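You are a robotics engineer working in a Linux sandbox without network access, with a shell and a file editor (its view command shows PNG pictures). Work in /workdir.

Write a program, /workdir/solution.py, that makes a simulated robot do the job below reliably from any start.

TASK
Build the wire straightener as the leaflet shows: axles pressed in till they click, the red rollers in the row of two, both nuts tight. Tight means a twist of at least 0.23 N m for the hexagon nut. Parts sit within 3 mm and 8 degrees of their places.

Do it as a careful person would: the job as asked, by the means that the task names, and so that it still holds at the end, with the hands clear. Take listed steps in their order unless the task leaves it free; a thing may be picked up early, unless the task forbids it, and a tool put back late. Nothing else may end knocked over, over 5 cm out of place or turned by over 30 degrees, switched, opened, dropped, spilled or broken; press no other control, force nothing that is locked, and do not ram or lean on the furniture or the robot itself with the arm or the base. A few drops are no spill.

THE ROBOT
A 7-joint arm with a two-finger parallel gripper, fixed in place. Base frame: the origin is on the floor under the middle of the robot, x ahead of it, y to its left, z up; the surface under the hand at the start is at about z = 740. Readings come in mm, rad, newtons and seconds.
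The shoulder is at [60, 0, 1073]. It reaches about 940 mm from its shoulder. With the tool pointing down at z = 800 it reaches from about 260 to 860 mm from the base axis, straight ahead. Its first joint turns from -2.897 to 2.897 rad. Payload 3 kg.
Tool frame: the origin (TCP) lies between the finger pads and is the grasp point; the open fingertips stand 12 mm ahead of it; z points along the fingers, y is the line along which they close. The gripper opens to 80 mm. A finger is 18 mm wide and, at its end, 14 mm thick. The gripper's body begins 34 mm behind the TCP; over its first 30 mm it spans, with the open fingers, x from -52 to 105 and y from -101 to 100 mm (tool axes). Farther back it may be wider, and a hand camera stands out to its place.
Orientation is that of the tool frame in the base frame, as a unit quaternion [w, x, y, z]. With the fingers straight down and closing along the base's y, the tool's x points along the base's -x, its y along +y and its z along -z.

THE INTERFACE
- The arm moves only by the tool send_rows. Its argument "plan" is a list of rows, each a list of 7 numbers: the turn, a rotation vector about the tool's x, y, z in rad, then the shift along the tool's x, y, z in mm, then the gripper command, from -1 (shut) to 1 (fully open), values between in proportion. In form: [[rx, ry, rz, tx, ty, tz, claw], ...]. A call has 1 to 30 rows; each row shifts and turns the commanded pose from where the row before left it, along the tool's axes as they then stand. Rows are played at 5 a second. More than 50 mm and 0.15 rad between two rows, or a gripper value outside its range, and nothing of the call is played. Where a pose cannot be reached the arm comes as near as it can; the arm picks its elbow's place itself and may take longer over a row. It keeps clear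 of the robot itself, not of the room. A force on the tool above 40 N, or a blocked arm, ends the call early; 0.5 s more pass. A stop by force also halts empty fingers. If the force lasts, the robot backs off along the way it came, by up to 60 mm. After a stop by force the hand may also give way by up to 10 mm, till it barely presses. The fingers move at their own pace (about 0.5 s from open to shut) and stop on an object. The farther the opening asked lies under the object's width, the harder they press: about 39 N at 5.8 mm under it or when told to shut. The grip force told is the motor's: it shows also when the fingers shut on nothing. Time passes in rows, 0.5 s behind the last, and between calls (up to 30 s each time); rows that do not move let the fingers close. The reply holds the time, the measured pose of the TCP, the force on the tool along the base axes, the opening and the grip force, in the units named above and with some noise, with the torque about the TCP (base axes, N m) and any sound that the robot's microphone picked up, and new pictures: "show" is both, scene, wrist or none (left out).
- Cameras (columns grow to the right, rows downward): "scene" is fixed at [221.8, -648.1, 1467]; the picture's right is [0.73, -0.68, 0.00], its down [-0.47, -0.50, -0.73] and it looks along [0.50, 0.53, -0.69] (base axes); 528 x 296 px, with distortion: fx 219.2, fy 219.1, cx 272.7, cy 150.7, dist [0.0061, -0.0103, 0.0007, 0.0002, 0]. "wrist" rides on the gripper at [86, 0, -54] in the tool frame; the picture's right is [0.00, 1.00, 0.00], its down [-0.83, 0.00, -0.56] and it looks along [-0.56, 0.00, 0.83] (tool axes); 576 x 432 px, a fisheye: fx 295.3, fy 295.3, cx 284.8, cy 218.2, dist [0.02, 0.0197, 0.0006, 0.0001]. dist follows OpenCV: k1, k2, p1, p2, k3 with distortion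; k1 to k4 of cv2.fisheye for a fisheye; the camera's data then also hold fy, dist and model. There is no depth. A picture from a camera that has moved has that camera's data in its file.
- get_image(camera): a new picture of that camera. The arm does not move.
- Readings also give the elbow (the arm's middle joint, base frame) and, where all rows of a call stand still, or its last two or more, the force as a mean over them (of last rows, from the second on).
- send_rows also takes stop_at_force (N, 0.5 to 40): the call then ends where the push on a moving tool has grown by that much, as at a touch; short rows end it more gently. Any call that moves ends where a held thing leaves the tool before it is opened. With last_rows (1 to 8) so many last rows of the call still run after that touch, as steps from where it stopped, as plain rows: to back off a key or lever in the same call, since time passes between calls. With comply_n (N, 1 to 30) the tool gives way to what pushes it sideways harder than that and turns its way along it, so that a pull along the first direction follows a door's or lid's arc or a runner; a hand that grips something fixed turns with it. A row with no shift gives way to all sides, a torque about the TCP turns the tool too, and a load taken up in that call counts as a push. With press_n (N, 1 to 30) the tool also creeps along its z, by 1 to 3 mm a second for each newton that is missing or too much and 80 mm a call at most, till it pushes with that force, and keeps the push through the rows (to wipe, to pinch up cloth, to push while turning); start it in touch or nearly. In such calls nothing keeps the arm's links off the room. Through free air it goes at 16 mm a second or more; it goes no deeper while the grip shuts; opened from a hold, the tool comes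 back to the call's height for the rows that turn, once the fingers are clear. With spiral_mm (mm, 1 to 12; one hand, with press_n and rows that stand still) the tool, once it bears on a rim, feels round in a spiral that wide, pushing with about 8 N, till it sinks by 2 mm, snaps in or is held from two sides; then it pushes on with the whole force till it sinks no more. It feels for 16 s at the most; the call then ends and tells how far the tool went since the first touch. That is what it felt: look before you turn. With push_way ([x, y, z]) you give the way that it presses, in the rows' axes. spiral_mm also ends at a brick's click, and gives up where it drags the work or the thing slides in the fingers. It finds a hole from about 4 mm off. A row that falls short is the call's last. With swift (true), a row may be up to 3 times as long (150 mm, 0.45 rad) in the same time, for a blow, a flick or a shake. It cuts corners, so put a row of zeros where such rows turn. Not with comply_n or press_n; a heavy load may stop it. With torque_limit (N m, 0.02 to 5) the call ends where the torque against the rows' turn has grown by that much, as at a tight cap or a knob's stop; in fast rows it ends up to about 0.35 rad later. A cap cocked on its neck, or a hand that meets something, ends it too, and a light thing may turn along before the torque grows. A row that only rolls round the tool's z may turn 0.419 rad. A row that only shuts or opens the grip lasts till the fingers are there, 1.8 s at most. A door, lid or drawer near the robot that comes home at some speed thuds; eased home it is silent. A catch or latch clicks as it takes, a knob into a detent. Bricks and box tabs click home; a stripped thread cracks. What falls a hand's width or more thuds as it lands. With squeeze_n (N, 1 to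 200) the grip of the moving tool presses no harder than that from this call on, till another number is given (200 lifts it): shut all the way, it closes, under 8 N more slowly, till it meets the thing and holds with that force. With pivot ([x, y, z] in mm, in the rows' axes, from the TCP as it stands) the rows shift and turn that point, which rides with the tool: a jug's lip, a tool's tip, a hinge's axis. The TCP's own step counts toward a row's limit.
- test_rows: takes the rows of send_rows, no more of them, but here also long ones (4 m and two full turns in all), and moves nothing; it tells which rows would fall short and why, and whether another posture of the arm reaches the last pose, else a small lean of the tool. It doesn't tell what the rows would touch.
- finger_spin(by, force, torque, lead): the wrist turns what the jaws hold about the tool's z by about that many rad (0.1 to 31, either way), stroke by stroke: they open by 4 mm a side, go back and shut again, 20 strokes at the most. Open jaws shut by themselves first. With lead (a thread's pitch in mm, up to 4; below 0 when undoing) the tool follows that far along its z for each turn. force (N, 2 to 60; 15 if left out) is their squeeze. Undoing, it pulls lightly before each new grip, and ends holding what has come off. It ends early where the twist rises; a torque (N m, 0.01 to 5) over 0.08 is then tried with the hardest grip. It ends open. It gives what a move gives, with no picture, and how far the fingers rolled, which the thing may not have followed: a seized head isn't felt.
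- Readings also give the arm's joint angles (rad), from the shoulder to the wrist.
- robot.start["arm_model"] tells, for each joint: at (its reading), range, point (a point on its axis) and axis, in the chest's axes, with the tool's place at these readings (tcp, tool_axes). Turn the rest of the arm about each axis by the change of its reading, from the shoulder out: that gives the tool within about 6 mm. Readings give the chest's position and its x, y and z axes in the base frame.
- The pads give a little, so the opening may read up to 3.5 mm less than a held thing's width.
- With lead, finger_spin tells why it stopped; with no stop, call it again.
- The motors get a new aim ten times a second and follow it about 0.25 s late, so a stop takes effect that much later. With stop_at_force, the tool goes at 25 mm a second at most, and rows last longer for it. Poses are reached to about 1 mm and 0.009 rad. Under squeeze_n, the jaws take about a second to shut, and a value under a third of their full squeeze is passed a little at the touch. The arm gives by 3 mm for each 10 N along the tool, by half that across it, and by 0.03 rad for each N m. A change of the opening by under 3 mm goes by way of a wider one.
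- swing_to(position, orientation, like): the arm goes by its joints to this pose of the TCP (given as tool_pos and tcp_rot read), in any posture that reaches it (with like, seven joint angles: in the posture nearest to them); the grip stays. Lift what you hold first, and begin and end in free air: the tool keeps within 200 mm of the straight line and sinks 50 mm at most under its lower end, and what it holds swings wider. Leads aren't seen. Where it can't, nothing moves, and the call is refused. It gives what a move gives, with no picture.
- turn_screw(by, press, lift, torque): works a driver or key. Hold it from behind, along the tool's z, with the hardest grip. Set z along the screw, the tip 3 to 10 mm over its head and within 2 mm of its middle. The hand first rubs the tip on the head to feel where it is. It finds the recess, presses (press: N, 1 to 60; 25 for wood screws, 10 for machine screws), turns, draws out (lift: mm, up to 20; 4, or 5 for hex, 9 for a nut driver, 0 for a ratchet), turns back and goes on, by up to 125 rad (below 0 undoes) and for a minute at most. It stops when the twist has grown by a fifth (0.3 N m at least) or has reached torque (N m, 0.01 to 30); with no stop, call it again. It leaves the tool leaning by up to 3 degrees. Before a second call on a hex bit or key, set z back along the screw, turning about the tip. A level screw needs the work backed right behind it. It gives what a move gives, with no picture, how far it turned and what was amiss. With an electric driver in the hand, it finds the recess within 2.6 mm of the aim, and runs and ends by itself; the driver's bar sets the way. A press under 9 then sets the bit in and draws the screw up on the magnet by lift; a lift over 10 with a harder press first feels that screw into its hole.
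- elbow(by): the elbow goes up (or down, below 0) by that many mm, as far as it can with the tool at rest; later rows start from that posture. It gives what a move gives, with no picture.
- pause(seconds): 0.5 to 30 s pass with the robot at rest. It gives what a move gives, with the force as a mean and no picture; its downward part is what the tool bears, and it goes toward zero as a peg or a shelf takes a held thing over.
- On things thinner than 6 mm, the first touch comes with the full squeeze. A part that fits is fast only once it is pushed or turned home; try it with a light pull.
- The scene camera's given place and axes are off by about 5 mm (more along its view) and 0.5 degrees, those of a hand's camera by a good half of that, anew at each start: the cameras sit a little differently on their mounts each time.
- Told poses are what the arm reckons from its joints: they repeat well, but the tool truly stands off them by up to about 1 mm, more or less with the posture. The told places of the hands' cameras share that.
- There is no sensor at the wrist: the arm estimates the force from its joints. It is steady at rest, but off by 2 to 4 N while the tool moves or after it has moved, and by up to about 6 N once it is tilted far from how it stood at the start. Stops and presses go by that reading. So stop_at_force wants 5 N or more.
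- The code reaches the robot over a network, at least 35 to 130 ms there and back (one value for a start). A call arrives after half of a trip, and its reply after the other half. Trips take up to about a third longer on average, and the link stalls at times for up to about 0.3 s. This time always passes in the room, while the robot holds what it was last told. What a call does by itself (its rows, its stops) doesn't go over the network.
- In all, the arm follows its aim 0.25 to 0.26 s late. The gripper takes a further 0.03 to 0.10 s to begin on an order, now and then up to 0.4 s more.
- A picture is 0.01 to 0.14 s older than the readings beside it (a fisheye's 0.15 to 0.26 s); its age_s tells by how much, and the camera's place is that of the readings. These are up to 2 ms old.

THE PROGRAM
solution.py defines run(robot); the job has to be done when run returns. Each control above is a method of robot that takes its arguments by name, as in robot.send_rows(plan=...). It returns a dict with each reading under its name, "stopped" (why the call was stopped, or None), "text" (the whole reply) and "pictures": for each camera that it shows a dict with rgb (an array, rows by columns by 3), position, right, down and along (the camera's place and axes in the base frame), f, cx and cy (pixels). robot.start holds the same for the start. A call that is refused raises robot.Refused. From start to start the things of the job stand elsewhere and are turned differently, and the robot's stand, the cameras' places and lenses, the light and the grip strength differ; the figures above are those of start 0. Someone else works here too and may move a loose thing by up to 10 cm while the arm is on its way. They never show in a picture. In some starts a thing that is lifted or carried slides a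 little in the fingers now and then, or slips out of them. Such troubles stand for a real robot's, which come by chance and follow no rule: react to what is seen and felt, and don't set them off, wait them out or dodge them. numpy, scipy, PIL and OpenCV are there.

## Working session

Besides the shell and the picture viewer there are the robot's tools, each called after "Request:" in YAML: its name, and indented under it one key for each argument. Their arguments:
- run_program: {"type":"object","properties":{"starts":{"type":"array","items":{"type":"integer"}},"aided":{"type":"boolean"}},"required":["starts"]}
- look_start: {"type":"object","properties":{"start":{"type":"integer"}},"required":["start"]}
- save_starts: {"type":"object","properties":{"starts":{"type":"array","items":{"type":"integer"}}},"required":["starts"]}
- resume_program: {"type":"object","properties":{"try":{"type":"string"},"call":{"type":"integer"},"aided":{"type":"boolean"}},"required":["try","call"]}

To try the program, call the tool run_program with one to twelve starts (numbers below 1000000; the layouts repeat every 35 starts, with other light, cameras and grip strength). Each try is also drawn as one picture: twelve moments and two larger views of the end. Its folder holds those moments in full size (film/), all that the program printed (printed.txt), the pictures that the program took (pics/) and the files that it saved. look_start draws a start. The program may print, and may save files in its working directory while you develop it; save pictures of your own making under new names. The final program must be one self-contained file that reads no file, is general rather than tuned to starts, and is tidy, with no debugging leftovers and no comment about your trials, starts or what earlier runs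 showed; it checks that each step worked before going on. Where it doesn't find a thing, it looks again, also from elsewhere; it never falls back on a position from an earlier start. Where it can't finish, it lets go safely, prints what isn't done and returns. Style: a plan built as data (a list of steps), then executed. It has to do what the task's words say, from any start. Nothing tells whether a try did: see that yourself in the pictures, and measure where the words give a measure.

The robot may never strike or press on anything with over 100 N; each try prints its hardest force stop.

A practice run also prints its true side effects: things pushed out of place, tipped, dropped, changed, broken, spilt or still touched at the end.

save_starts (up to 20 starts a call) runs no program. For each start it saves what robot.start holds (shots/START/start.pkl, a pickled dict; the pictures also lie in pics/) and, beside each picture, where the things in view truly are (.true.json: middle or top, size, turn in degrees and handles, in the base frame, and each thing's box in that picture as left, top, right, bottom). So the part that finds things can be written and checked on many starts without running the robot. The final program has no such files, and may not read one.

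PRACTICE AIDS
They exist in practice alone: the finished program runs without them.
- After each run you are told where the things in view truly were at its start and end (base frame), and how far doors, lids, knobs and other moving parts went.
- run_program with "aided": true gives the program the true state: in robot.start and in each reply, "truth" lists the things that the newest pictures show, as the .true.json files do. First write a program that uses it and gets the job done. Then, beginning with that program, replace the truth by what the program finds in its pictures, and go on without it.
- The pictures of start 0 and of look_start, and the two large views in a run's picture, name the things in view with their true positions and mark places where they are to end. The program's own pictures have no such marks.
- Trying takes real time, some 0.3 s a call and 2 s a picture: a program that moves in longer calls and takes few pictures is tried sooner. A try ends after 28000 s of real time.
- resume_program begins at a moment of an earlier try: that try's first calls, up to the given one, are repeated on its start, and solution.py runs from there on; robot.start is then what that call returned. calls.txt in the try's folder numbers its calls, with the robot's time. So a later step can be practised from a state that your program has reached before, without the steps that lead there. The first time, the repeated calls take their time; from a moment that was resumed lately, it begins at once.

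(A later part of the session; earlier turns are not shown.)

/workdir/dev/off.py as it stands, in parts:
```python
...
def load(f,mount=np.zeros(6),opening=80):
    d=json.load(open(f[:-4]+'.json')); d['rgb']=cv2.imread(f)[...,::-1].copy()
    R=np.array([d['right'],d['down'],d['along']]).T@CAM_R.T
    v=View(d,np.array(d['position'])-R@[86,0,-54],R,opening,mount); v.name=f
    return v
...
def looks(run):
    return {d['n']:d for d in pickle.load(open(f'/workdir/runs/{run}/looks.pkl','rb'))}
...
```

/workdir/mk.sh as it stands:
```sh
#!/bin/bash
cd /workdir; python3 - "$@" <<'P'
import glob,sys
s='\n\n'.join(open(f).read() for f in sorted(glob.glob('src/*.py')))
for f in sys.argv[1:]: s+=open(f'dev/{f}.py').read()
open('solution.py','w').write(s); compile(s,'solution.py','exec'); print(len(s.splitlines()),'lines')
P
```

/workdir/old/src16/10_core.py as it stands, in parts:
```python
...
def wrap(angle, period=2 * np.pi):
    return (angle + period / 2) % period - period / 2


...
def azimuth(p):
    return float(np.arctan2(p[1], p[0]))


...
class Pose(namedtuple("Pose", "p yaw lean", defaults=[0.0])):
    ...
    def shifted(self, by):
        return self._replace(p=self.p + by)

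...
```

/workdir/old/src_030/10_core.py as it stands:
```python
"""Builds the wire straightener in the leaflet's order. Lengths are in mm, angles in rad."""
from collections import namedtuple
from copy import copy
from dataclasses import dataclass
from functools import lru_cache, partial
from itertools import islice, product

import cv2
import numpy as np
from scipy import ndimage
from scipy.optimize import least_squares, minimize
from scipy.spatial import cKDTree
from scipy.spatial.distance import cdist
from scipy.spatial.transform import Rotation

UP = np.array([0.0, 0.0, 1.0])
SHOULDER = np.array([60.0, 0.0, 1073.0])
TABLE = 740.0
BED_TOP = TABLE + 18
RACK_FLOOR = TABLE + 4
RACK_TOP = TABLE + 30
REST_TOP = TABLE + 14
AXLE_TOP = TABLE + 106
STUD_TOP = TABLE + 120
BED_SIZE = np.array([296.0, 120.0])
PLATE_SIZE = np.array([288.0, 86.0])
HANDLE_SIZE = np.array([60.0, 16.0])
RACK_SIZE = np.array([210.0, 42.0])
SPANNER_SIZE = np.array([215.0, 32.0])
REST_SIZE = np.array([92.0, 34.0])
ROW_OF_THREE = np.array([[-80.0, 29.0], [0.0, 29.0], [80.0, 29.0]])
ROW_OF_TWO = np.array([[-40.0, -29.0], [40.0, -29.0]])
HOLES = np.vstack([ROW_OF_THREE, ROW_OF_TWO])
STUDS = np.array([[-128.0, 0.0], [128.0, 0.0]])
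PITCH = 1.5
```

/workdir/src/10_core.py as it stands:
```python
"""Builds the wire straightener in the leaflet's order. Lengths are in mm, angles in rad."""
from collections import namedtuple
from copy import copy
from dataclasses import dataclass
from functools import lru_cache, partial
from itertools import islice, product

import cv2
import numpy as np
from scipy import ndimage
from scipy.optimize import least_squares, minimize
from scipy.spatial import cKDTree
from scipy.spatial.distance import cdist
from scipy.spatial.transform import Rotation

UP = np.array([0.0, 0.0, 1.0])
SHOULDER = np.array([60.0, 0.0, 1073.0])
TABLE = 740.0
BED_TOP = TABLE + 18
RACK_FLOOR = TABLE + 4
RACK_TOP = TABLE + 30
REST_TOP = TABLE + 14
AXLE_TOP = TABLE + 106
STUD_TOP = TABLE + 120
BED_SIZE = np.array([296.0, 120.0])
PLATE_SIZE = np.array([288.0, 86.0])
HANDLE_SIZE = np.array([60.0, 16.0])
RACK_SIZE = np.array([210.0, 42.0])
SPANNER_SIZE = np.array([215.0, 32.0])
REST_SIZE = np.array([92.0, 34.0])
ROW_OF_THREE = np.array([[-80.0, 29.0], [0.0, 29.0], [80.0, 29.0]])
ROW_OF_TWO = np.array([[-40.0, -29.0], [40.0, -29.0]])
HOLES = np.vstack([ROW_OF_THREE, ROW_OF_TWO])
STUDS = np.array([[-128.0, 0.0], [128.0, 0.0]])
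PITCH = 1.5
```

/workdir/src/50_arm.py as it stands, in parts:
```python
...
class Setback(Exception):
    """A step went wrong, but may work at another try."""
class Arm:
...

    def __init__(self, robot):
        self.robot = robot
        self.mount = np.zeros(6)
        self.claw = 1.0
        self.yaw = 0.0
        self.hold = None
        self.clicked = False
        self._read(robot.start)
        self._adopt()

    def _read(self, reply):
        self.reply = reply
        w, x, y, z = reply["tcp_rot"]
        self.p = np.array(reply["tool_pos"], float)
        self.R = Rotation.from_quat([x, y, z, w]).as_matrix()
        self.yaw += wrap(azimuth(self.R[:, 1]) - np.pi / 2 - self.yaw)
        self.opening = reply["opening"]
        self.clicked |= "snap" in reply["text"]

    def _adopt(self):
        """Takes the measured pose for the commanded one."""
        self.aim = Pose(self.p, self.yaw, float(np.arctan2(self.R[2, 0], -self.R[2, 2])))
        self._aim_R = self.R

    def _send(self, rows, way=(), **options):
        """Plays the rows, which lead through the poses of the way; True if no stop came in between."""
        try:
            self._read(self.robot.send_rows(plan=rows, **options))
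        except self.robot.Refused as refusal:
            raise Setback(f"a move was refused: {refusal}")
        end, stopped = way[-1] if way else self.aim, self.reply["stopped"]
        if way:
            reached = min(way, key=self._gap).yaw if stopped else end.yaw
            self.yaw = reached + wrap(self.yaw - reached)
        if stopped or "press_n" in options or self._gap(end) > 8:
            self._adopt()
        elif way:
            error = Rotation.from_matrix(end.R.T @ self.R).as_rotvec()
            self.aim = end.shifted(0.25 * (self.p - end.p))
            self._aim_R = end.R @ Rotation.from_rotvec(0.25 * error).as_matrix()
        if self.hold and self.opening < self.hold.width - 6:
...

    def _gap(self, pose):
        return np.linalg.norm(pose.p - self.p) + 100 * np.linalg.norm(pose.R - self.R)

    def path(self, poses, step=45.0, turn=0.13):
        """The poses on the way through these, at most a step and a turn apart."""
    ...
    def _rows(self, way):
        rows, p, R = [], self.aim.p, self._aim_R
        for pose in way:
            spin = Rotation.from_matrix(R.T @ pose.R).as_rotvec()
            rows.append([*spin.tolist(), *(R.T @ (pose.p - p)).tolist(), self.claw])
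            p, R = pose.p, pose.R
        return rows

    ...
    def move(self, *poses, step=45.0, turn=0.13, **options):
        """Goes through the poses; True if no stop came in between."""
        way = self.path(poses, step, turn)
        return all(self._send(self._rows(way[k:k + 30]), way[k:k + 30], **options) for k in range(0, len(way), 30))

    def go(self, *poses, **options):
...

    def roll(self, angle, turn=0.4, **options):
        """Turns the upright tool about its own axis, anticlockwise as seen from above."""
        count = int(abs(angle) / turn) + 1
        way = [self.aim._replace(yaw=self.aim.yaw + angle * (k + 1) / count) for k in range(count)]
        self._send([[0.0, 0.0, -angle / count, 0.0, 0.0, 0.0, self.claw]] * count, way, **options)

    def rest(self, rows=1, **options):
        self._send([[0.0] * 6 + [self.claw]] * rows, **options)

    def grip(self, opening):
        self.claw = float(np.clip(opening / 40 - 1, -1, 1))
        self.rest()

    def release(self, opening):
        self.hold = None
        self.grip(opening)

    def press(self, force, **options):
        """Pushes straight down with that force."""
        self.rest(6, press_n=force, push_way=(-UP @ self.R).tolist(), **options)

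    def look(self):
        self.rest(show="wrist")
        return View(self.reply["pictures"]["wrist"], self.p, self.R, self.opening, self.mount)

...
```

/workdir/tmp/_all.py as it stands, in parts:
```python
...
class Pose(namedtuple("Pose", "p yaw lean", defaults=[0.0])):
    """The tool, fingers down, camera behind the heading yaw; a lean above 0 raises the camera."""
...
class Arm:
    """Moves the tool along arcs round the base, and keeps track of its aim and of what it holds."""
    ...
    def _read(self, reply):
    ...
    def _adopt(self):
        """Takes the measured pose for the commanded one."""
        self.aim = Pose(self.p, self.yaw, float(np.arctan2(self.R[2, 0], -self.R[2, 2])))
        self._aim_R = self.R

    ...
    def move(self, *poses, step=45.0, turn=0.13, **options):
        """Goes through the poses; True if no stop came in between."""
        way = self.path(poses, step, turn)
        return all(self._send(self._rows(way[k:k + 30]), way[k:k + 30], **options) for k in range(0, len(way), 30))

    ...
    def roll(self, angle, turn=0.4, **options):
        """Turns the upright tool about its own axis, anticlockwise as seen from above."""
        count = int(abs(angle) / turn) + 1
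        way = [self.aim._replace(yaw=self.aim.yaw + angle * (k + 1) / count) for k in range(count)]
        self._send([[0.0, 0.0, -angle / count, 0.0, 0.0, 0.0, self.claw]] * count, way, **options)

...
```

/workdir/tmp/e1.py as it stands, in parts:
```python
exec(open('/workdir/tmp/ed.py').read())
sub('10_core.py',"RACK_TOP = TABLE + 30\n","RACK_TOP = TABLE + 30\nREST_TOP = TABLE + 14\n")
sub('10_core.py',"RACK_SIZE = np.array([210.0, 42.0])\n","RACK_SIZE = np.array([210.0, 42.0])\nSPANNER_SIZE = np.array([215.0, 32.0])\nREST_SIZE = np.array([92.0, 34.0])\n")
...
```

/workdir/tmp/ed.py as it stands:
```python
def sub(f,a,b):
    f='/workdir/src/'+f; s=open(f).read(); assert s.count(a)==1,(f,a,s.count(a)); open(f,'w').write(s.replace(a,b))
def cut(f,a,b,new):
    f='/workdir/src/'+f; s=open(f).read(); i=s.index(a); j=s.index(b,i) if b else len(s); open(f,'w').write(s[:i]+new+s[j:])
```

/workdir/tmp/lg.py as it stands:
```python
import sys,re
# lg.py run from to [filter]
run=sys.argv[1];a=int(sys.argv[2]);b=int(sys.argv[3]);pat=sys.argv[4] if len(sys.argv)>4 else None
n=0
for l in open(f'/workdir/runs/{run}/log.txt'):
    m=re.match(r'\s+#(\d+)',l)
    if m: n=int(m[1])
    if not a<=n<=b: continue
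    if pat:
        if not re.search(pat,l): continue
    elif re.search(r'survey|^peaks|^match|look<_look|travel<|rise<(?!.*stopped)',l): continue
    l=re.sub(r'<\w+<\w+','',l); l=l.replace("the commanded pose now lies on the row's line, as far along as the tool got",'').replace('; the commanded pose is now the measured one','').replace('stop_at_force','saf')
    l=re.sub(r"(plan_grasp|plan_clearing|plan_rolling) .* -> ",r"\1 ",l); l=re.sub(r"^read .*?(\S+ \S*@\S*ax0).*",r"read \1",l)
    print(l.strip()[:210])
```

```bash
cd /workdir && cat tmp/v.py tmp/at.py tmp/sv.py
```

```text
exec(open('/workdir/dev/off.py').read())
# v.py run:n[:x,y,z[:half]] ...
ims=[]
for a in sys.argv[1:]:
    q=a.split(':'); v=V(q[0],int(q[1]))
    if len(q)>2:
        h=int(q[3]) if len(q)>3 else 60
        ims.append(draw(v,(),[float(x) for x in q[2].split(',')],h,200/h,gain=1.2))
    else: ims.append(draw(v,sc=1,gain=1.2))
save('tmp/a.png',ims,min(len(ims),3 if len(ims)!=4 else 2))
exec(open('/workdir/dev/off.py').read())
# at.py run:first:x,y,z[:half] -> the nearest views of a survey
ims=[]
for a in sys.argv[1:]:
    q=a.split(':'); p=np.array([float(x) for x in q[2].split(',')]); h=int(q[3]) if len(q)>3 else 40
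    L=looks(q[0]); Vs=[V(q[0],n) for n in [n for n in L if n>=int(q[1])][:10]]
    Vs=[v for v in Vs if read(v.open,v.project([[p]]))[0,0]>.5]; Vs.sort(key=lambda v:np.linalg.norm(v.p-p))
    ims+=[draw(v,[(circle(22,p[2],16)+[p[0],p[1],0],0)],p,h,150/h,gain=1.2) for v in Vs[:5]]+[np.zeros((300,300,3))]*(5-len(Vs))
save('tmp/a.png',ims,5)
# sv.py run first_call_of_survey [done]  -> re-read a survey offline
exec(open('/workdir/tmp/t9.py').read().split("if __name__")[0])
_nl=Scene._note_likeliest
def nl(s,views,guesses,least):
    R=sorted([(locate(views,p,s.known),sc) for p,sc in guesses if s.missing(p.kind)>0],key=lambda r:-r[0].support**2*r[1])
    if R: print('   ',R[0][0].found.kind.name,least,' '.join(f"{'S' if f.found.upright else 'L'}({f.found.middle[0]:.0f},{f.found.middle[1]:.0f},{f.found.floor:.0f}){sc:.2f}*{f.support:.2f}" for f,sc in R[:7]))
    _nl(s,views,guesses,least)
Scene._note_likeliest=nl
def resurvey(r,a,done=None):
    L=looks(r); ns=[n for n in L if n>=a][:10]; Vs=[V(r,n) for n in ns]; d=L[ns[0]]
    n0=[n for n in L if L[n]['bed']][:10]
    sc=Scene(); sc.bed=Frame(*L[n0[0]]['bed']); sc.read([V(r,n) for n in n0])
    sc.loose=[part_of(t) for t in d.get('parts',[])]; sc.bed=Frame(*d['bed'])
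    sc.done=PLAN[:d['done'] if done is None else done]
    t0=time.time(); sc.read(Vs)
    print(r,a,len(sc.done),round(time.time()-t0,1),'missing',{k.name:sc.missing(k) for k in KINDS.values() if sc.missing(k)})
    return sc,Vs
if __name__=='__main__':
    ims=[]
    for a in sys.argv[1:]:
        q=a.split(':'); sc,Vs=resurvey(q[0],*map(int,q[1:])); ims.append(show(sc,Vs))
    save('tmp/a.png',ims,min(2,len(ims)))
```

```bash
cd /workdir && rm -f tmp/a.png; python3 tmp/v.py 030_start16:537:674,-6,766:90 030_start16:539:674,-6,766:90 030_start16:570:674,-6,766:90 030_start16:572:674,-6,766:90 030_start16:652:674,-6,766:90 030_start16:654:674,-6,766:90; python3 tmp/lg.py 030_start16 655 980 | grep -v "test would" | grep -E "^read|SETBACK|fit_lying.*\[\[V[0-9]* V[0-9]*\] |#76[0-3]" | cut -c1-200; grep "^read" runs/030_start16/log.txt | tail -3 | cut -c60-400
```

```text
read silver roller@(673.8,-11.9,3.1)ax0
fit_lying [[V701 V699] silver roller@(673.8,-11.9,3.1)ax0.000] -> [silver roller@(662.3,-21.3,45.0)ax0.000 0.20]
SETBACK the silver roller is not where it seemed to be
read silver roller@(676.8,-14.6,150.2)ax0
fit_lying [[V728 V726] silver roller@(676.8,-14.6,150.2)ax0.000] -> [silver roller@(681.3,-19.7,147.1)ax0.000 0.40]
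SETBACK the silver roller is not where it seemed to be
read silver roller@(676.5,-21.3,-175.4)ax0
fit_lying [[V755 V753] silver roller@(676.5,-21.3,-175.4)ax0.000] -> [silver roller@(696.9,-3.8,-153.1)ax0.000 0.47]
#760 t1327.7 approach n6  p[711.3, 3.6, 821.0] F[-0.9, -1.2, -1.2] Mz0.19 o69.8 g0.1
#761 t1330.5 pick n6 {'saf': 9} p[711.0, 3.2, 765.5] F[-1.8, -1.8, -0.6] Mz0.15 o69.8 g0.1
#762 t1331.7 grip n1  p[711.1, 3.1, 765.6] F[-1.4, -1.6, -1.1] Mz0.07 o0.0 g24.5
#763 t1333.0 grip n1  p[711.0, 3.1, 765.6] F[-1.5, -1.6, -1.1] Mz0.12 o70.2 g0.1
SETBACK the fingers did not close on the silver roller
read silver roller@(630.9,-45.1,-24.2)ax0
fit_lying [[V790 V788] silver roller@(630.9,-45.1,-24.2)ax0.000] -> [silver roller@(617.0,-40.7,-9.3)ax0.000 0.20]
SETBACK the silver roller is not where it seemed to be
read silver roller@(637.6,-46.9,5.8)ax0
fit_lying [[V817 V815] silver roller@(637.6,-46.9,5.8)ax0.000] -> [silver roller@(627.2,-42.3,12.4)ax0.000 0.06]
SETBACK the silver roller is not where it seemed to be
read silver roller@(634.2,-55.8,169.3)ax0
fit_lying [[V844 V842] silver roller@(634.2,-55.8,169.3)ax0.000] -> [silver roller@(646.3,-52.0,156.9)ax0.000 0.39]
SETBACK the silver roller is not where it seemed to be
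read silver roller@(630.9,-45.1,-24.2)ax0
fit_lying [[V871 V869] silver roller@(630.9,-45.1,-24.2)ax0.000] -> [silver roller@(617.2,-44.5,-9.5)ax0.000 0.17]
SETBACK the silver roller is not where it seemed to be
read silver roller@(634.3,-51.3,-4.5)ax0
SETBACK the silver roller is not where it seemed to be
read silver roller@(634.5,-56.7,172.4)ax0
fit_lying [[V925 V923] silver roller@(634.5,-56.7,172.4)ax0.000] -> [silver roller@(644.7,-50.4,161.4)ax0.000 0.43]
SETBACK the silver roller is not where it seemed to be
read silver roller@(631.1,-45.1,-24.5)ax0
fit_lying [[V952 V950] silver roller@(631.1,-45.1,-24.5)ax0.000] -> [silver roller@(615.4,-40.5,-9.5)ax0.000 0.18]
SETBACK the silver roller is not where it seemed to be
read silver roller@(633.7,-52.5,-8.9)ax0
 -> None [top plate@(278.4,330.9,149.2) spanner@(472.5,91.4,125.2)z754 nut@(474.8,231.5,16.2) nut@(715.7,338.0,-2.8) silver roller@(634.5,-56.7,172.4)ax0.000 silver roller@(470.5,629.2,137.0)ax0.000](400.5,464.4,318.3) cpu14.8
 -> None [top plate@(278.4,330.9,149.2) spanner@(472.6,91.7,125.4)z754 nut@(474.9,231.6,7.4) nut@(715.8,337.9,14.9) silver roller@(631.1,-45.1,-24.5)ax0.000 silver roller@(468.9,629.0,136.1)ax0.000](400.6,464.7,318.3) cpu15.3
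 -> None [top plate@(278.4,330.9,149.2) spanner@(472.7,91.6,125.5)z754 nut@(474.8,231.2,-2.6) nut@(715.7,337.8,42.9) silver roller@(633.7,-52.5,-8.9)ax0.000 silver roller@(470.0,629.9,138.0)ax0.000](400.4,464.7,318.3) cpu14.9
```

View /workdir/tmp/a.png

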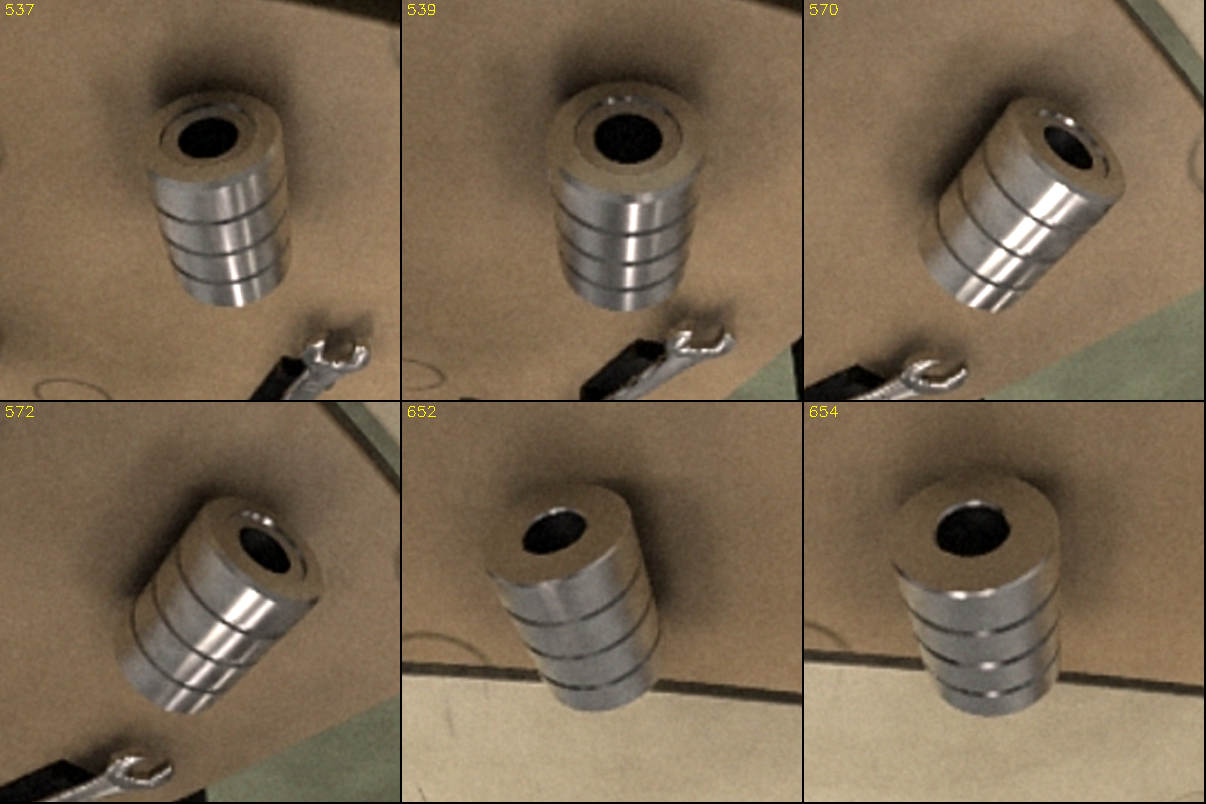

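```bash
cd /workdir && python3 - <<'P'
import pickle,numpy as np
L=pickle.load(open('runs/030_start15/looks.pkl','rb'))
out=[]
for d in L:
    if d['n']>470: break
    R=d['R']; p=d['p']; az=np.arctan2(p[1],p[0])
    yaw=np.arctan2(R[1,1],R[0,1])-np.pi/2; yaw=az+0.6+(yaw-az-0.6+np.pi)%(2*np.pi)-np.pi
    out.append([d['n'],*np.round(p,0).tolist(),round(float(yaw),2),round(float(np.arctan2(R[2,0],-R[2,2])),2)])
open('dev/p1.py','w').write('''

def run(robot):
    arm = Arm(robot)
    def q(tag): print(tag, np.round(arm.p), round(arm.yaw,2), 'q', np.round(arm.reply["joint angles"],2).tolist(), np.round(arm.reply["elbow"]))
    for n,x,y,z,yaw,lean in %r:
        arm.move(Pose(np.array([x,y,max(z,930)]),yaw,lean))
        q(n)
    arm._read(robot.elbow(by=200)); arm._adopt(); q('elbow'); print(arm.reply['text'][-300:])
    c = np.array([371.0,408,900])
    arm.move(Pose(c,0.9)); q('stud')
    arm._read(robot.elbow(by=200)); arm._adopt(); q('elbow')
    for turn in (0.4,0.2):
        for k in range(2):
            for yaw in (2.0,3.0,4.0,3.0,2.0,1.0,0.0,-0.6,-1.2,0,1):
                arm.roll(yaw-arm.aim.yaw,turn); q(f'roll {turn}')
''' % out)
print(len(out))
P
./mk.sh p1
```

```text
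79
1694 lines
```

Request:
run_program:
  starts: [15]
  aided: true

```text
start 15: the program ran to its end; ended at 248 s after 126 calls; force stops 0; side effects: none; picture: runs/031_start15/film.png
truly, at the start (base frame, mm): straightener bed middle [359.0, 390.0, 800.0], turned -46.0 degrees; bronze liner middle [180.0, 566.0, 778.0], turned -159.0 degrees; silver grooved roller middle [726.0, 315.0, 776.0], turned -23.0 degrees; bronze liner middle [107.0, 458.0, 778.0], turned 155.0 degrees; silver grooved roller middle [617.0, 141.0, 776.0], turned -134.0 degrees; bronze liner middle [311.0, 720.0, 778.0], turned -57.0 degrees; silver grooved roller middle [542.0, 220.0, 776.0], turned 83.0 degrees; bronze liner middle [82.0, 524.0, 778.0], turned 10.0 degrees; red grooved roller middle [806.0, 238.0, 776.0], turned 78.0 degrees; bronze liner middle [155.0, 829.0, 778.0], turned -175.0 degrees; red grooved roller middle [819.0, 115.0, 776.0], turned 23.0 degrees; black spacer tube middle [84.0, 600.0, 778.0], turned -96.0 degrees; black spacer tube middle [173.0, 487.0, 778.0], turned -150.0 degrees; top plate middle [295.0, 256.0, 754.0], turned -52.0 degrees; roller axle middle [153.0, 744.0, 794.0], turned -47.0 degrees; roller axle middle [182.0, 714.0, 794.0], turned -47.0 degrees
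truly, at the end (base frame, mm): straightener bed middle [359.0, 390.0, 800.0], turned -46.0 degrees; bronze liner middle [180.0, 566.0, 778.0], turned -159.0 degrees; silver grooved roller middle [726.0, 315.0, 776.0], turned -23.0 degrees; bronze liner middle [107.0, 458.0, 778.0], turned 155.0 degrees; silver grooved roller middle [617.0, 141.0, 776.0], turned -134.0 degrees; bronze liner middle [311.0, 720.0, 778.0], turned -57.0 degrees; silver grooved roller middle [542.0, 220.0, 776.0], turned 83.0 degrees; bronze liner middle [82.0, 524.0, 778.0], turned 10.0 degrees; red grooved roller middle [806.0, 238.0, 776.0], turned 78.0 degrees; bronze liner middle [155.0, 829.0, 778.0], turned -175.0 degrees; red grooved roller middle [819.0, 115.0, 776.0], turned 23.0 degrees; black spacer tube middle [84.0, 600.0, 778.0], turned -96.0 degrees; black spacer tube middle [173.0, 487.0, 778.0], turned -150.0 degrees; top plate middle [295.0, 256.0, 754.0], turned -52.0 degrees; roller axle middle [153.0, 744.0, 794.0], turned -47.0 degrees; roller axle middle [182.0, 714.0, 794.0], turned -47.0 degrees
408. 901.] -0.6 q [1.1, 0.17, -0.18, 2.35, 0.05, 0.62, 1.49] [ 133.  112. 1371.]
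roll 0.4 [371. 409. 901.] -1.21 q [1.15, 0.17, -0.22, 2.35, 0.07, 0.63, 2.08] [ 131.  114. 1371.]
roll 0.4 [371. 408. 900.] 0.01 q [1.0, 0.17, -0.08, 2.35, 0.03, 0.62, 0.89] [ 137.  109. 1371.]
roll 0.4 [371. 409. 900.] 1.01 q [0.96, 0.17, -0.04, 2.35, 0.01, 0.62, -0.1] [ 139.  108. 1371.]
roll 0.2 [371. 408. 900.] 2.01 q [0.85, 0.17, 0.07, 2.35, -0.02, 0.62, -1.07] [ 144.  104. 1371.]
roll 0.2 [371. 409. 901.] 3.01 q [0.73, 0.17, 0.19, 2.35, -0.06, 0.62, -2.05] [ 149.  100. 1371.]
roll 0.2 [370. 408. 900.] 4.01 q [0.68, 0.17, 0.24, 2.35, -0.07, 0.62, -3.04] [ 151.   99. 1371.]
roll 0.2 [371. 408. 900.] 3.0 q [0.76, 0.17, 0.16, 2.35, -0.05, 0.62, -2.04] [ 148.  101. 1371.]
roll 0.2 [371. 408. 901.] 2.0 q [0.83, 0.17, 0.08, 2.35, -0.03, 0.62, -1.06] [ 144.  104. 1371.]
roll 0.2 [371. 408. 901.] 1.0 q [0.91, 0.17, 0.01, 2.35, -0.01, 0.62, -0.08] [ 141.  106. 1371.]
roll 0.2 [371. 408. 901.] 0.0 q [1.06, 0.17, -0.14, 2.35, 0.05, 0.62, 0.89] [ 135.  110. 1371.]
roll 0.2 [371. 409. 900.] -0.6 q [1.11, 0.17, -0.18, 2.35, 0.05, 0.62, 1.48] [ 133.  112. 1371.]
roll 0.2 [371. 408. 900.] -1.2 q [1.16, 0.17, -0.23, 2.35, 0.07, 0.62, 2.07] [ 131.  114. 1371.]
roll 0.2 [371. 409. 900.] 0.01 q [1.01, 0.17, -0.09, 2.35, 0.02, 0.62, 0.9] [ 137.  109. 1371.]
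roll 0.2 [371. 409. 900.] 1.01 q [0.9, 0.17, 0.02, 2.35, -0.0, 0.62, -0.09] [ 142.  106. 1371.]
roll 0.2 [371. 409. 900.] 2.01 q [0.85, 0.17, 0.06, 2.35, -0.01, 0.62, -1.08] [ 144.  104. 1371.]
roll 0.2 [371. 409. 901.] 3.01 q [0.74, 0.17, 0.18, 2.35, -0.04, 0.62, -2.06] [ 149.  100. 1371.]
roll 0.2 [371. 409. 901.] 4.01 q [0.61, 0.18, 0.3, 2.35, -0.08, 0.62, -3.03] [ 154.   96. 1370.]
roll 0.2 [371. 409. 901.] 3.0 q [0.77, 0.17, 0.15, 2.35, -0.04, 0.62, -2.05] [ 147.  101. 1371.]
roll 0.2 [371. 408. 901.] 2.0 q [0.85, 0.17, 0.07, 2.35, -0.02, 0.62, -1.06] [ 144.  104. 1371.]
roll 0.2 [371. 409. 901.] 1.0 q [0.92, 0.17, 0.0, 2.35, 0.0, 0.63, -0.08] [ 141.  107. 1371.]
roll 0.2 [371. 409. 901.] -0.0 q [1.0, 0.17, -0.08, 2.35, 0.02, 0.62, 0.91] [ 138.  109. 1371.]
roll 0.2 [371. 409. 901.] -0.6 q [1.12, 0.17, -0.2, 2.35, 0.06, 0.62, 1.48] [ 132.  113. 1371.]
roll 0.2 [371. 409. 900.] -1.2 q [1.17, 0.17, -0.25, 2.35, 0.07, 0.62, 2.07] [ 130.  115. 1370.]
roll 0.2 [371. 409. 900.] 0.01 q [1.02, 0.17, -0.1, 2.35, 0.03, 0.62, 0.89] [ 137.  110. 1371.]
roll 0.2 [372. 409. 900.] 1.01 q [0.9, 0.17, 0.01, 2.35, 0.0, 0.63, -0.09] [ 142.  106. 1371.]
```

```bash
cd /workdir && head -105 runs/031_start15/printed.txt | sed 's/\. / /g; s/, / /g' | cut -c1-120 | awk 'NR<=82 && NR%2==1 || NR>78'
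```

```text
2 [  42  592 1044.] 1.5 q [1.46 0.46 0.16 1.46 -0.02 1.68 0.12] [  71  214 1320.]
7 [356 389 952.] 0.83 q [1.08 0.0 -0.16 2.4 -0.0 0.74 0.09] [ 110   66 1389.]
11 [391 427 951.] 0.83 q [1.1 0.42 -0.23 1.78 0.11 1.45 0.0] [ 168  171 1329.]
15 [357 389 950.] -0.67 q [0.93 0.0 -0.01 2.41 0.0 0.73 1.59] [ 111   67 1388.]
20 [ 445  203 1041.] 0.43 q [0.67 0.0 -0.2 2.1 0.03 1.54 0.03] [ 135   39 1389.]
24 [ 706   90 1054.] 0.13 q [0.39 0.58 -0.35 1.27 0.17 1.62 -0.09] [ 291   63 1295.]
28 [ 469  509 1053.] 0.83 q [0.93 0.56 -0.06 1.28 0.04 1.61 0.05] [ 206  187 1297.]
32 [  30  652 1052.] 1.53 q [1.45 0.57 0.22 1.28 -0.08 1.61 0.14] [  70  238 1296.]
36 [ 164  460 1042.] 1.23 q [1.18 0.11 0.15 1.96 0.04 1.57 0.09] [  93  113 1378.]
41 [514 364 930.] 3.71 q [0.65 0.28 0.02 2.09 -0.0 0.77 -3.03] [ 191  103 1354.]
58 [102 732 945.] 1.84 q [1.47 0.71 0.06 1.35 -0.05 1.09 -0.3] [  82  268 1259.]
69 [323 468 962.] 0.27 q [1.33 0.12 -0.27 2.23 0.06 0.81 0.74] [ 110  107 1378.]
82 [180 713 930.] 1.83 q [1.41 0.68 -0.0 1.44 -0.0 1.02 -0.43] [ 103  260 1266.]
100 [259 696 943.] 1.83 q [1.32 0.68 -0.03 1.41 0.01 1.06 -0.54] [ 128  253 1268.]
111 [436 355 963.] 1.31 q [1.01 0.06 -0.26 2.3 0.02 0.78 -0.57] [ 130   72 1384.]
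122 [240 653 930.] 1.83 q [1.33 0.54 -0.04 1.68 0.02 0.92 -0.54] [ 118  226 1302.]
140 [316 608 946.] 1.31 q [1.29 0.47 -0.13 1.75 0.08 0.93 -0.18] [ 131  205 1317.]
151 [365 342 963.] 0.52 q [1.13 -0.11 -0.29 2.5 -0.04 0.75 0.35] [ 100   30 1396.]
162 [ 82 522 929.] 1.57 q [1.53 0.13 -0.0 2.3 0.0 0.71 -0.04] [  65  124 1375.]
180 [228 551 930.] 1.31 q [1.43 0.27 -0.15 2.11 0.06 0.77 -0.07] [  96  158 1356.]
191 [379 411 940.] -0.79 q [1.41 0.12 -0.5 2.31 0.09 0.73 1.64] [ 117  101 1378.]
202 [105 456 929.] 1.31 q [1.57 -0.04 -0.09 2.53 -0.01 0.65 0.18] [  68   71 1392.]
220 [344 684 929.] 0.78 q [1.49 0.8 -0.44 1.31 0.35 1.11 0.23] [ 118  275 1239.]
231 [308 398 936.] 2.35 q [1.35 -0.02 -0.34 2.48 -0.0 0.68 -1.34] [ 102   63 1391.]
242 [153 798 929.] 1.57 q [1.66 0.84 -0.3 1.29 0.36 0.76 -0.3] [  58  290 1224.]
260 [ 57 703 930.] 1.57 q [1.88 0.65 -0.38 1.54 0.28 1.0 -0.15] [  13  250 1277.]
271 [366 343 942.] -0.78 q [1.97 -0.14 -1.14 2.51 -0.2 0.69 1.77] [ 133   20 1391.]
282 [ 84 601 930.] 1.57 q [2.04 0.38 -0.54 2.0 0.26 0.82 -0.22] [  15  183 1340.]
300 [208 450 930.] 0.79 q [2.06 0.01 -0.8 2.47 0.01 0.66 0.45] [  84   81 1388.]
311 [448 296 948.] 1.56 q [1.57 0.01 -0.92 2.42 0.01 0.72 -0.92] [ 126   53 1388.]
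322 [817 114 930.] 0.26 q [0.61 1.03 -0.81 1.09 0.71 1.28 -0.39] [ 340  122 1187.]
341 [779 279 931.] 0.52 q [0.78 1.03 -0.74 1.05 0.65 1.28 -0.4] [ 314  173 1185.]
352 [365 340 935.] -0.79 q [2.5 0.54 -1.64 2.48 0.74 0.86 1.1] [ -17  160 1347.]
365 [615 144 931.] 0.27 q [1.25 0.49 -1.04 2.1 0.56 0.86 -0.4] [ 186  152 1333.]
383 [528 268 929.] 0.25 q [1.56 0.35 -1.05 2.23 0.44 0.78 -0.04] [ 133  146 1356.]
394 [379 411 936.] -0.79 q [2.21 0.44 -1.31 2.28 0.58 0.83 1.3] [  33  171 1350.]
405 [723 316 928.] 1.04 q [0.89 0.84 -0.64 1.33 0.52 1.14 -0.85] [ 274  187 1233.]
423 [330 215 929.] 0.66 q [2.86 0.67 -2.05 2.82 0.81 0.86 -0.57] [ -78  116 1345.]
434 [358 390 930.] 0.78 q [2.4 0.63 -1.49 2.36 0.82 0.92 -0.43] [ -25  190 1324.]
469 [705 164 930.] -0.04 q [1.16 0.95 -1.19 1.68 0.95 1.2 -0.23] [ 240  222 1231.]
elbow [705 164 930.] -0.04 q [0.56 0.53 -0.36 1.73 0.23 0.92 0.15] [ 267   97 1306.]
: [0.04 0.05 -0.15]
opening: 80.0
finger_force: 0.0
joint angles: [0.565 0.534 -0.363 1.73 0.227 0.918 0.152]
elbow: [267.0 97.0 1306.0]
out of reach approached as far as the arm can: row 1
chest position: [0.1 -0.1 1073.1]
chest axes: [[1.0 0.0 0.0] [0.0 1.0 0.0] [0.0 0.0 1.0]]
stud [370 408 900.] 0.9 q [0.94 0.16 -0.02 2.36 0.01 0.61 0.01] [ 140  107 1371.]
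elbow [371 408 900.] 0.9 q [0.94 0.17 -0.02 2.35 0.02 0.62 0.01] [ 140  107 1371.]
roll 0.4 [371 409 900.] 2.01 q [0.82 0.17 0.1 2.35 -0.03 0.62 -1.07] [ 145  103 1371.]
roll 0.4 [371 409 900.] 3.01 q [0.78 0.17 0.14 2.35 -0.04 0.62 -2.06] [ 147  102 1371.]
roll 0.4 [371 409 901.] 4.01 q [0.66 0.17 0.26 2.35 -0.07 0.62 -3.04] [ 152   98 1371.]
roll 0.4 [371 409 900.] 3.0 q [0.74 0.17 0.18 2.35 -0.05 0.62 -2.05] [ 149  101 1371.]
roll 0.4 [371 408 901.] 1.99 q [0.82 0.17 0.1 2.35 -0.03 0.62 -1.06] [ 145  103 1371.]
roll 0.4 [371 408 901.] 1.0 q [0.96 0.17 -0.04 2.35 0.01 0.62 -0.09] [ 139  107 1371.]
roll 0.4 [370 408 901.] -0.0 q [1.03 0.17 -0.11 2.36 0.03 0.61 0.9] [ 136  110 1371.]
roll 0.4 [370 409 901.] -0.6 q [1.08 0.17 -0.16 2.35 0.05 0.62 1.49] [ 134  111 1371.]
roll 0.4 [371 408 901.] -1.2 q [1.13 0.17 -0.2 2.35 0.06 0.62 2.08] [ 132  113 1371.]
roll 0.4 [371 408 901.] 0.01 q [1.05 0.17 -0.13 2.35 0.05 0.62 0.87] [ 135  110 1371.]
roll 0.4 [371 408 901.] 1.01 q [0.94 0.17 -0.02 2.35 0.0 0.62 -0.1] [ 140  107 1371.]
roll 0.4 [371 408 901.] 2.01 q [0.82 0.17 0.1 2.35 -0.03 0.63 -1.07] [ 145  103 1371.]
roll 0.4 [371 409 901.] 3.01 q [0.7 0.17 0.21 2.35 -0.05 0.62 -2.05] [ 150   99 1371.]
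roll 0.4 [370 409 901.] 4.01 q [0.67 0.17 0.25 2.35 -0.07 0.62 -3.04] [ 151   98 1371.]
roll 0.4 [371 409 901.] 2.99 q [0.74 0.17 0.17 2.35 -0.04 0.62 -2.04] [ 148  101 1371.]
```

```bash
cd /workdir && python3 tmp/lg.py 030_start17 470 505 | cut -c1-230 | head -60
```

```text
#473 t769.2 look n1  p[629.9, 332.0, 926.5] F[-0.5, 0.7, -1.6] Mz0.13 o71.8 g0.1
#474 t770.2 inspect n2  p[630.9, 282.1, 897.0] F[1.1, 2.2, -1.5] Mz0.06 o71.8 g0.1
#475 t771.0 look n1  p[630.9, 282.2, 897.1] F[0.8, 2.0, -2.3] Mz0.04 o71.8 g0.1
fit_standing [[V475 V473] nut@(631.0,282.3,46.9)] -> [nut@(630.5,282.2,48.4) 0.94]
#476 test would fall short: row 4 (row 4: joint 3, 7 at its end (1 is at the shoulder); short by 85.0 mm and 0.017 rad;
plan_grasp [nut@(630.5,282.2,48.4) [41.89 Pose([630.5, 282.2, 752.8],3.19,0.00) 35.00 Hold(nut,[0.0, 0.0, 12.8],-0.000)]]
#478 t772.6 grip n1  p[630.9, 282.2, 897.1] F[0.8, 1.8, -2.2] Mz0.03 o35.0 g0.0
#479 t774.5 approach n7  p[630.1, 281.2, 772.6] F[-1.0, 1.1, 0.2] Mz0.16 o35.0 g0.2
#480 t775.9 pick n3 {'saf': 9} p[629.8, 282.4, 752.6] F[-3.1, -0.3, 3.1] Mz0.21 o35.0 g0.0
#481 t776.9 grip n1  p[630.6, 280.7, 752.6] F[-0.7, -0.5, 1.4] Mz0.16 o16.3 g42.4
pick [ nut@(630.5,282.2,48.4) [39.15 Pose([631.0, 282.3, 752.8],3.16,0.00) 35.00 Hold(nut,[0.0, 0.0, 12.8],-0.000)]] -> True Hold(nut,[-0.06, 0.0, 12.6],-0.000)
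#485 t783.9 look n1  p[368.8, 403.5, 894.1] F[-0.8, 1.4, 0.7] Mz0.11 o16.3 g42.1
fit_bed [[V485] (458.5,311.9,314.8) [] [5 3 2]] -> [(458.0,312.2,315.0) 0.83]
#486 t784.7 line_up n1  p[367.8, 403.5, 894.1] F[-0.2, 2.0, 0.1] Mz0.16 o16.3 g42.6
#487 t785.4 line_up n1  p[367.4, 402.9, 876.6] F[-0.1, 0.4, 0.2] Mz0.2 o16.3 g42.0
line_up [ [nut [-128.0, 0.0]]] -> Pose([367.4, 402.6, 853.6],1.05,-0.00)
#488 t786.5 lower n3 {'saf': 8} p[367.0, 403.4, 872.5] F[-0.3, -0.4, -0.2] Mz0.25 o16.3 g41.4 stopped in row 3: the force on the tool changed by as much as was asked;
#489 t798.0 press n6 {'press_n': 8, 'spiral_mm': 5} p[363.5, 407.9, 872.7] F[-0.1, -0.4, 1.6] Mz0.15 o16.3 g42.0 the tool went since the first touch: [-3.8, 4.7, 0.4] ; stopped in row 6: the force on the tool p
lower [ Pose([367.4, 402.6, 865.1],1.05,-0.00)] -> False
#493 t800.5 look n1  p[367.4, 403.0, 894.3] F[-0.3, -1.8, -0.3] Mz0.11 o16.3 g42.4
fit_bed [[V493] (458.0,312.2,315.0) [] [5 3 2]] -> [(457.9,312.5,315.1) 0.76]
#494 t801.4 line_up n1  p[367.3, 403.0, 894.3] F[-0.2, -1.7, -0.4] Mz0.1 o16.3 g42.1
#495 t802.1 line_up n1  p[368.1, 402.5, 877.3] F[-1.1, 0.8, -0.5] Mz0.17 o16.3 g42.0
line_up [ [nut [-128.0, 0.0]]] -> Pose([367.3, 402.9, 853.6],1.05,-0.00)
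#496 t803.2 lower n3 {'saf': 8} p[367.6, 402.7, 872.2] F[-1.2, -0.2, 0.6] Mz0.19 o16.3 g41.9 stopped in row 3: the force on the tool changed by as much as was asked;
#497 t817.7 press n6 {'press_n': 8, 'spiral_mm': 5} p[371.5, 408.2, 862.3] F[0.9, 1.7, -1.5] Mz0.14 o16.3 g41.6 the tool went since the first touch: [3.7, 5.6, -10.0] ; stopped in row 6: it sank and bears again
#498 t818.5 lower n1 {'saf': 8} p[371.5, 408.2, 862.3] F[0.5, 1.4, -1.2] Mz0.17 o16.3 g41.3
lower [ Pose([367.3, 402.9, 865.1],1.05,-0.00)] -> True
#504 t819.7 grip n1  p[371.5, 408.2, 862.4] F[0.4, 1.6, -1.3] Mz0.18 o40.3 g0.0
#505 t821.9 roll n8  p[370.7, 408.6, 862.2] F[-0.6, 0.2, -0.7] Mz0.08 o40.3 g0.1
```

```bash
cd /workdir && python3 - <<'P'
import sys; sys.path.insert(0,'tmp')
from ed import *
cut('50_arm.py','    def __init__(self, robot):','    def _gap(','''    def __init__(self, robot):
        self.robot = robot
        self.mount = np.zeros(6)
        self.claw = 1.0
        self.hold = None
        self.clicked = False
        self._read(robot.start)
        self._adopt()

    def _read(self, reply):
        self.reply = reply
        w, x, y, z = reply["tcp_rot"]
        self.p = np.array(reply["tool_pos"], float)
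        self.R = Rotation.from_quat([x, y, z, w]).as_matrix()
        self.joints = reply["joint angles"]
        wound = azimuth(self.p - SHOULDER) - self.joints[6] - self.joints[4] * np.cos(self.joints[5])
        self.yaw = wound + wrap(azimuth(self.R[:, 1]) - np.pi / 2 - wound)
        self.opening = reply["opening"]
        self.clicked |= "snap" in reply["text"]

    def _adopt(self):
        """Takes the measured pose for the commanded one."""
        self.aim = Pose(self.p, self.yaw, float(np.arctan2(self.R[2, 0], -self.R[2, 2])))
        self._aim_R = self.R

    def _send(self, rows, end=None, **options):
        """Plays the rows, which lead to the pose if one is given; True if no stop came in between."""
        try:
            self._read(self.robot.send_rows(plan=rows, **options))
        except self.robot.Refused as refusal:
            raise Setback(f"a move was refused: {refusal}")
        stopped = self.reply["stopped"]
        if stopped or "press_n" in options or self._gap(end or self.aim) > 8:
            self._adopt()
        elif end:
            error = Rotation.from_matrix(end.R.T @ self.R).as_rotvec()
            self.aim = end.shifted(0.25 * (self.p - end.p))
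            self._aim_R = end.R @ Rotation.from_rotvec(0.25 * error).as_matrix()
        if self.hold and self.opening < self.hold.width - 6:
            name = self.hold.kind.name
            self.release(80)
            raise Setback(f"the {name} slipped out of the fingers")
        return not stopped

''')
sub('50_arm.py','''        return all(self._send(self._rows(way[k:k + 30]), way[k:k + 30], **options) for k in range(0, len(way), 30))
''','''        legs = [way[k:k + 30] for k in range(0, len(way), 30)]
        return all(self._send(self._rows(leg), leg[-1], **options) for leg in legs)
''')
cut('50_arm.py','    def roll(','    def rest(','''    def roll(self, angle, turn=0.4, **options):
        """Turns the upright tool about its own axis, anticlockwise as seen from above; True unless stopped."""
        count = int(abs(angle) / turn) + 1
        rows = [[0.0, 0.0, -angle / count, 0.0, 0.0, 0.0, self.claw]] * count
        return self._send(rows, self.aim._replace(yaw=self.aim.yaw + angle), **options)

    def raise_elbow(self):
        """Undoes the elbow's creeping to one side; only with the arm leaning out does that unwind the shoulder."""
        if 0.3 < abs(self.joints[2]) < 2 and self.joints[1] > 0.25 and self.joints[3] < 2.15:
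            aim = self.aim
            with suppress(self.robot.Refused):
                self._read(self.robot.elbow(by=150))
            self._adopt()
            self.move(aim)

    def unwind(self):
        """Swings the arm back into its plain posture if the shoulder has wound up; it needs free air."""
        if abs(self.joints[2]) > 1.2:
            plain = [azimuth(self.p - SHOULDER), 0.0, 0.0, 2.1, 0.0, 1.5, 0.0]
            with suppress(self.robot.Refused):
                self._read(self.robot.swing_to(position=self.p.tolist(), orientation=self.reply["tcp_rot"], like=plain))
            self._adopt()

''')
sub('10_core.py','from copy import copy\n','from contextlib import suppress\nfrom copy import copy\n')
P
cat dev/off.py; cat tmp/t9.py | head -40
```

```text
import glob, json, sys, os, time, pickle
import numpy as np, cv2
_src=''.join(open(f).read()+'\n\n' for f in sorted(glob.glob('/workdir/src/*.py')))
open('/workdir/tmp/_all.py','w').write(_src)
exec(compile(_src,'/workdir/tmp/_all.py','exec'),globals())
np.set_printoptions(precision=2,suppress=True,linewidth=160)
CAM_R=np.array([[0,1,0],[-.829,0,-.559],[-.559,0,.829]]).T
def load(f,mount=np.zeros(6),opening=80):
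    d=json.load(open(f[:-4]+'.json')); d['rgb']=cv2.imread(f)[...,::-1].copy()
    R=np.array([d['right'],d['down'],d['along']]).T@CAM_R.T
    v=View(d,np.array(d['position'])-R@[86,0,-54],R,opening,mount); v.name=f
    return v
def views_of(run,mount=np.zeros(6)):
    return [load(f,mount) for f in sorted(glob.glob(f'/workdir/runs/{run}/pics/*_wrist.png'))]
def truth(s):
    s%=35;T={}
    for c in ('scene','wrist'):
        for t in json.load(open(f'/workdir/shots/{s}/pics/000_{c}.true.json'))['things']: T[(t['name'],*t['centre'])]=t
    return list(T.values())
def save(name,ims,cols=2,scale=1):
    ims=[np.clip(i,0,255).astype(np.uint8) for i in ims]
    ims=[np.dstack([i]*3) if i.ndim==2 else i for i in ims]
    h=max(i.shape[0] for i in ims);w=max(i.shape[1] for i in ims)
    ims=[cv2.copyMakeBorder(i,0,h-i.shape[0]+2,0,w-i.shape[1]+2,0) for i in ims]
    while len(ims)%cols: ims.append(ims[0]*0)
    im=np.vstack([np.hstack(ims[i:i+cols]) for i in range(0,len(ims),cols)])
    if scale!=1: im=cv2.resize(im,None,fx=scale,fy=scale,interpolation=cv2.INTER_CUBIC if scale>1 else cv2.INTER_AREA)
    cv2.imwrite(name,im[...,::-1])
KINDS={k.name:k for k in (AXLE,LINER,SPACER,RED,SILVER,PLATE,NUT,SPANNER)}
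def looks(run):
    return {d['n']:d for d in pickle.load(open(f'/workdir/runs/{run}/looks.pkl','rb'))}
def V(run,n,L={}):
    if run not in L: L[run]=looks(run)
    d=L[run][n]; f=sorted(glob.glob(f'/workdir/runs/{run}/pics/*_wrist.png'),key=lambda s:int(os.path.basename(s).split('_')[0]))[1+list(L[run]).index(n)]
    j=json.load(open(f[:-4]+'.json')); j['rgb']=cv2.imread(f)[...,::-1].copy()
    m=d['mount'] if np.any(d['mount']) else list(L[run].values())[-1]['mount']
    v=View(j,d['p'],d['R'],d['opening'],m); v.d=d; v.n=n
    return v
def draw(view,outline=(),centre=None,half=60,sc=3,col=(0,255,0),label=None,gain=1.0):
    """crop round a 3D point (or whole picture), with outline dots"""
    if centre is None: o=np.zeros(2); size=(576,432)
    else: o=np.round(view.project(np.array(centre,float)))-half; size=(2*half,2*half)
    A=np.array([[sc,0,(-o[0]+.5)*sc-.5],[0,sc,(-o[1]+.5)*sc-.5]])
    im=np.clip(cv2.warpAffine(view.rgb,A,(int(size[0]*sc),int(size[1]*sc)),flags=cv2.INTER_CUBIC)*gain,0,255).astype(np.uint8)
    for l,*_ in outline:
        for p in view.project(l): cv2.circle(im,tuple(np.round(A@[*p,1]).astype(int).tolist()),1 if sc>2 else 0,col,-1)
    cv2.putText(im,label or str(getattr(view,'n','')),(4,14),0,.5,(255,255,0))
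    return im
def part_of(t): return Part(KINDS[t[0]],t[1].copy(),t[2].copy())
class FakeArm:
    hold=None; p=np.array([400,200,1000.])
    def reaches(s,*a): return True
def state(run,n):
    """a builder with the scene as it was at look n"""
    L=looks(run); d=L[n]; sc=Scene(); sc.bed=Frame(*d['bed']); sc.done=PLAN[:d['done']]
    sc.loose=[part_of(t) for t in d['parts']]; sc.doubted=[part_of(t) for t in d['doubted']]
    sc.fixtures=[L[k]['fixtures'] for k in L if k<=n and L[k]['fixtures'] is not None][-1]
    B=Builder.__new__(Builder); B.scene=sc; B.arm=FakeArm(); return B
exec(open('/workdir/dev/off.py').read())
M=pickle.load(open('tmp/mounts.pkl','rb'))
N={AXLE:'roller axle',LINER:'bronze liner',SPACER:'black spacer tube',RED:'red grooved roller',SILVER:'silver grooved roller',NUT:'',PLATE:'top plate'}
def show(sc,V):
    m=Map(V,sc.bed,780)
    for v in V: v.material=(lambda old,v: (lambda n: v.rgb[...,n] if n in (0,1,2) else old(n)))(v.material,v)
    im=np.ascontiguousarray(np.dstack([m.share(k,TABLE) for k in range(3)]).astype(np.uint8))
    px=lambda p:((np.array(p[:2])-m.corner)/2).astype(int)
    c=sc.cloud(sc.loose); c=c[np.argsort(c[:,2])]
    for p in c:
        x,y=px(p)
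        if 0<=x<m.size and 0<=y<m.size: im[y,x]=(0,255,0) if p[2]<780 else (255,255,0) if p[2]<840 else (255,0,255)
    for p in sc.loose: cv2.putText(im,p.kind.name[:3]+('' if p.upright else ' L'),tuple((px(p.place)+[6,0]).tolist()),0,.4,(255,255,255))
    return im
if __name__=='__main__':
  ims=[]
  for s in M:
    V=views_of(f'012_start{s}',M[s][3:])[-15:]
    t0=time.time()
    sc=Scene(); sc.bed=Frame(*M[s][:3]); sc.read(V)
    print(s,round(time.time()-t0,1),len(sc.loose),len(sc.fixtures),len(sc.room))
    out=[]
    for p in sc.loose:
        T=np.array([t['centre'][:2] for t in truth(s) if t['name']==N[p.kind]]+[[0,0]])
        top=p.foot+p.axis*p.kind.height
        W=sorted(V,key=lambda v:np.linalg.norm(v.p-top)+1e3*(read(v.open,v.project(top[None,None]))[0,0]<1))[:2]
        f,sup=fit_standing(W,p)
        out.append(f"{p.kind.name[:3]} {min(np.linalg.norm(T-f.middle[:2],axis=1).min(),9):.1f}/{sup:.2f}")
    print('  ',' '.join(out))
    ims.append(show(sc,V))
  save('tmp/a.png',[ims[i] for i in (0,3,4,5)],2)
```

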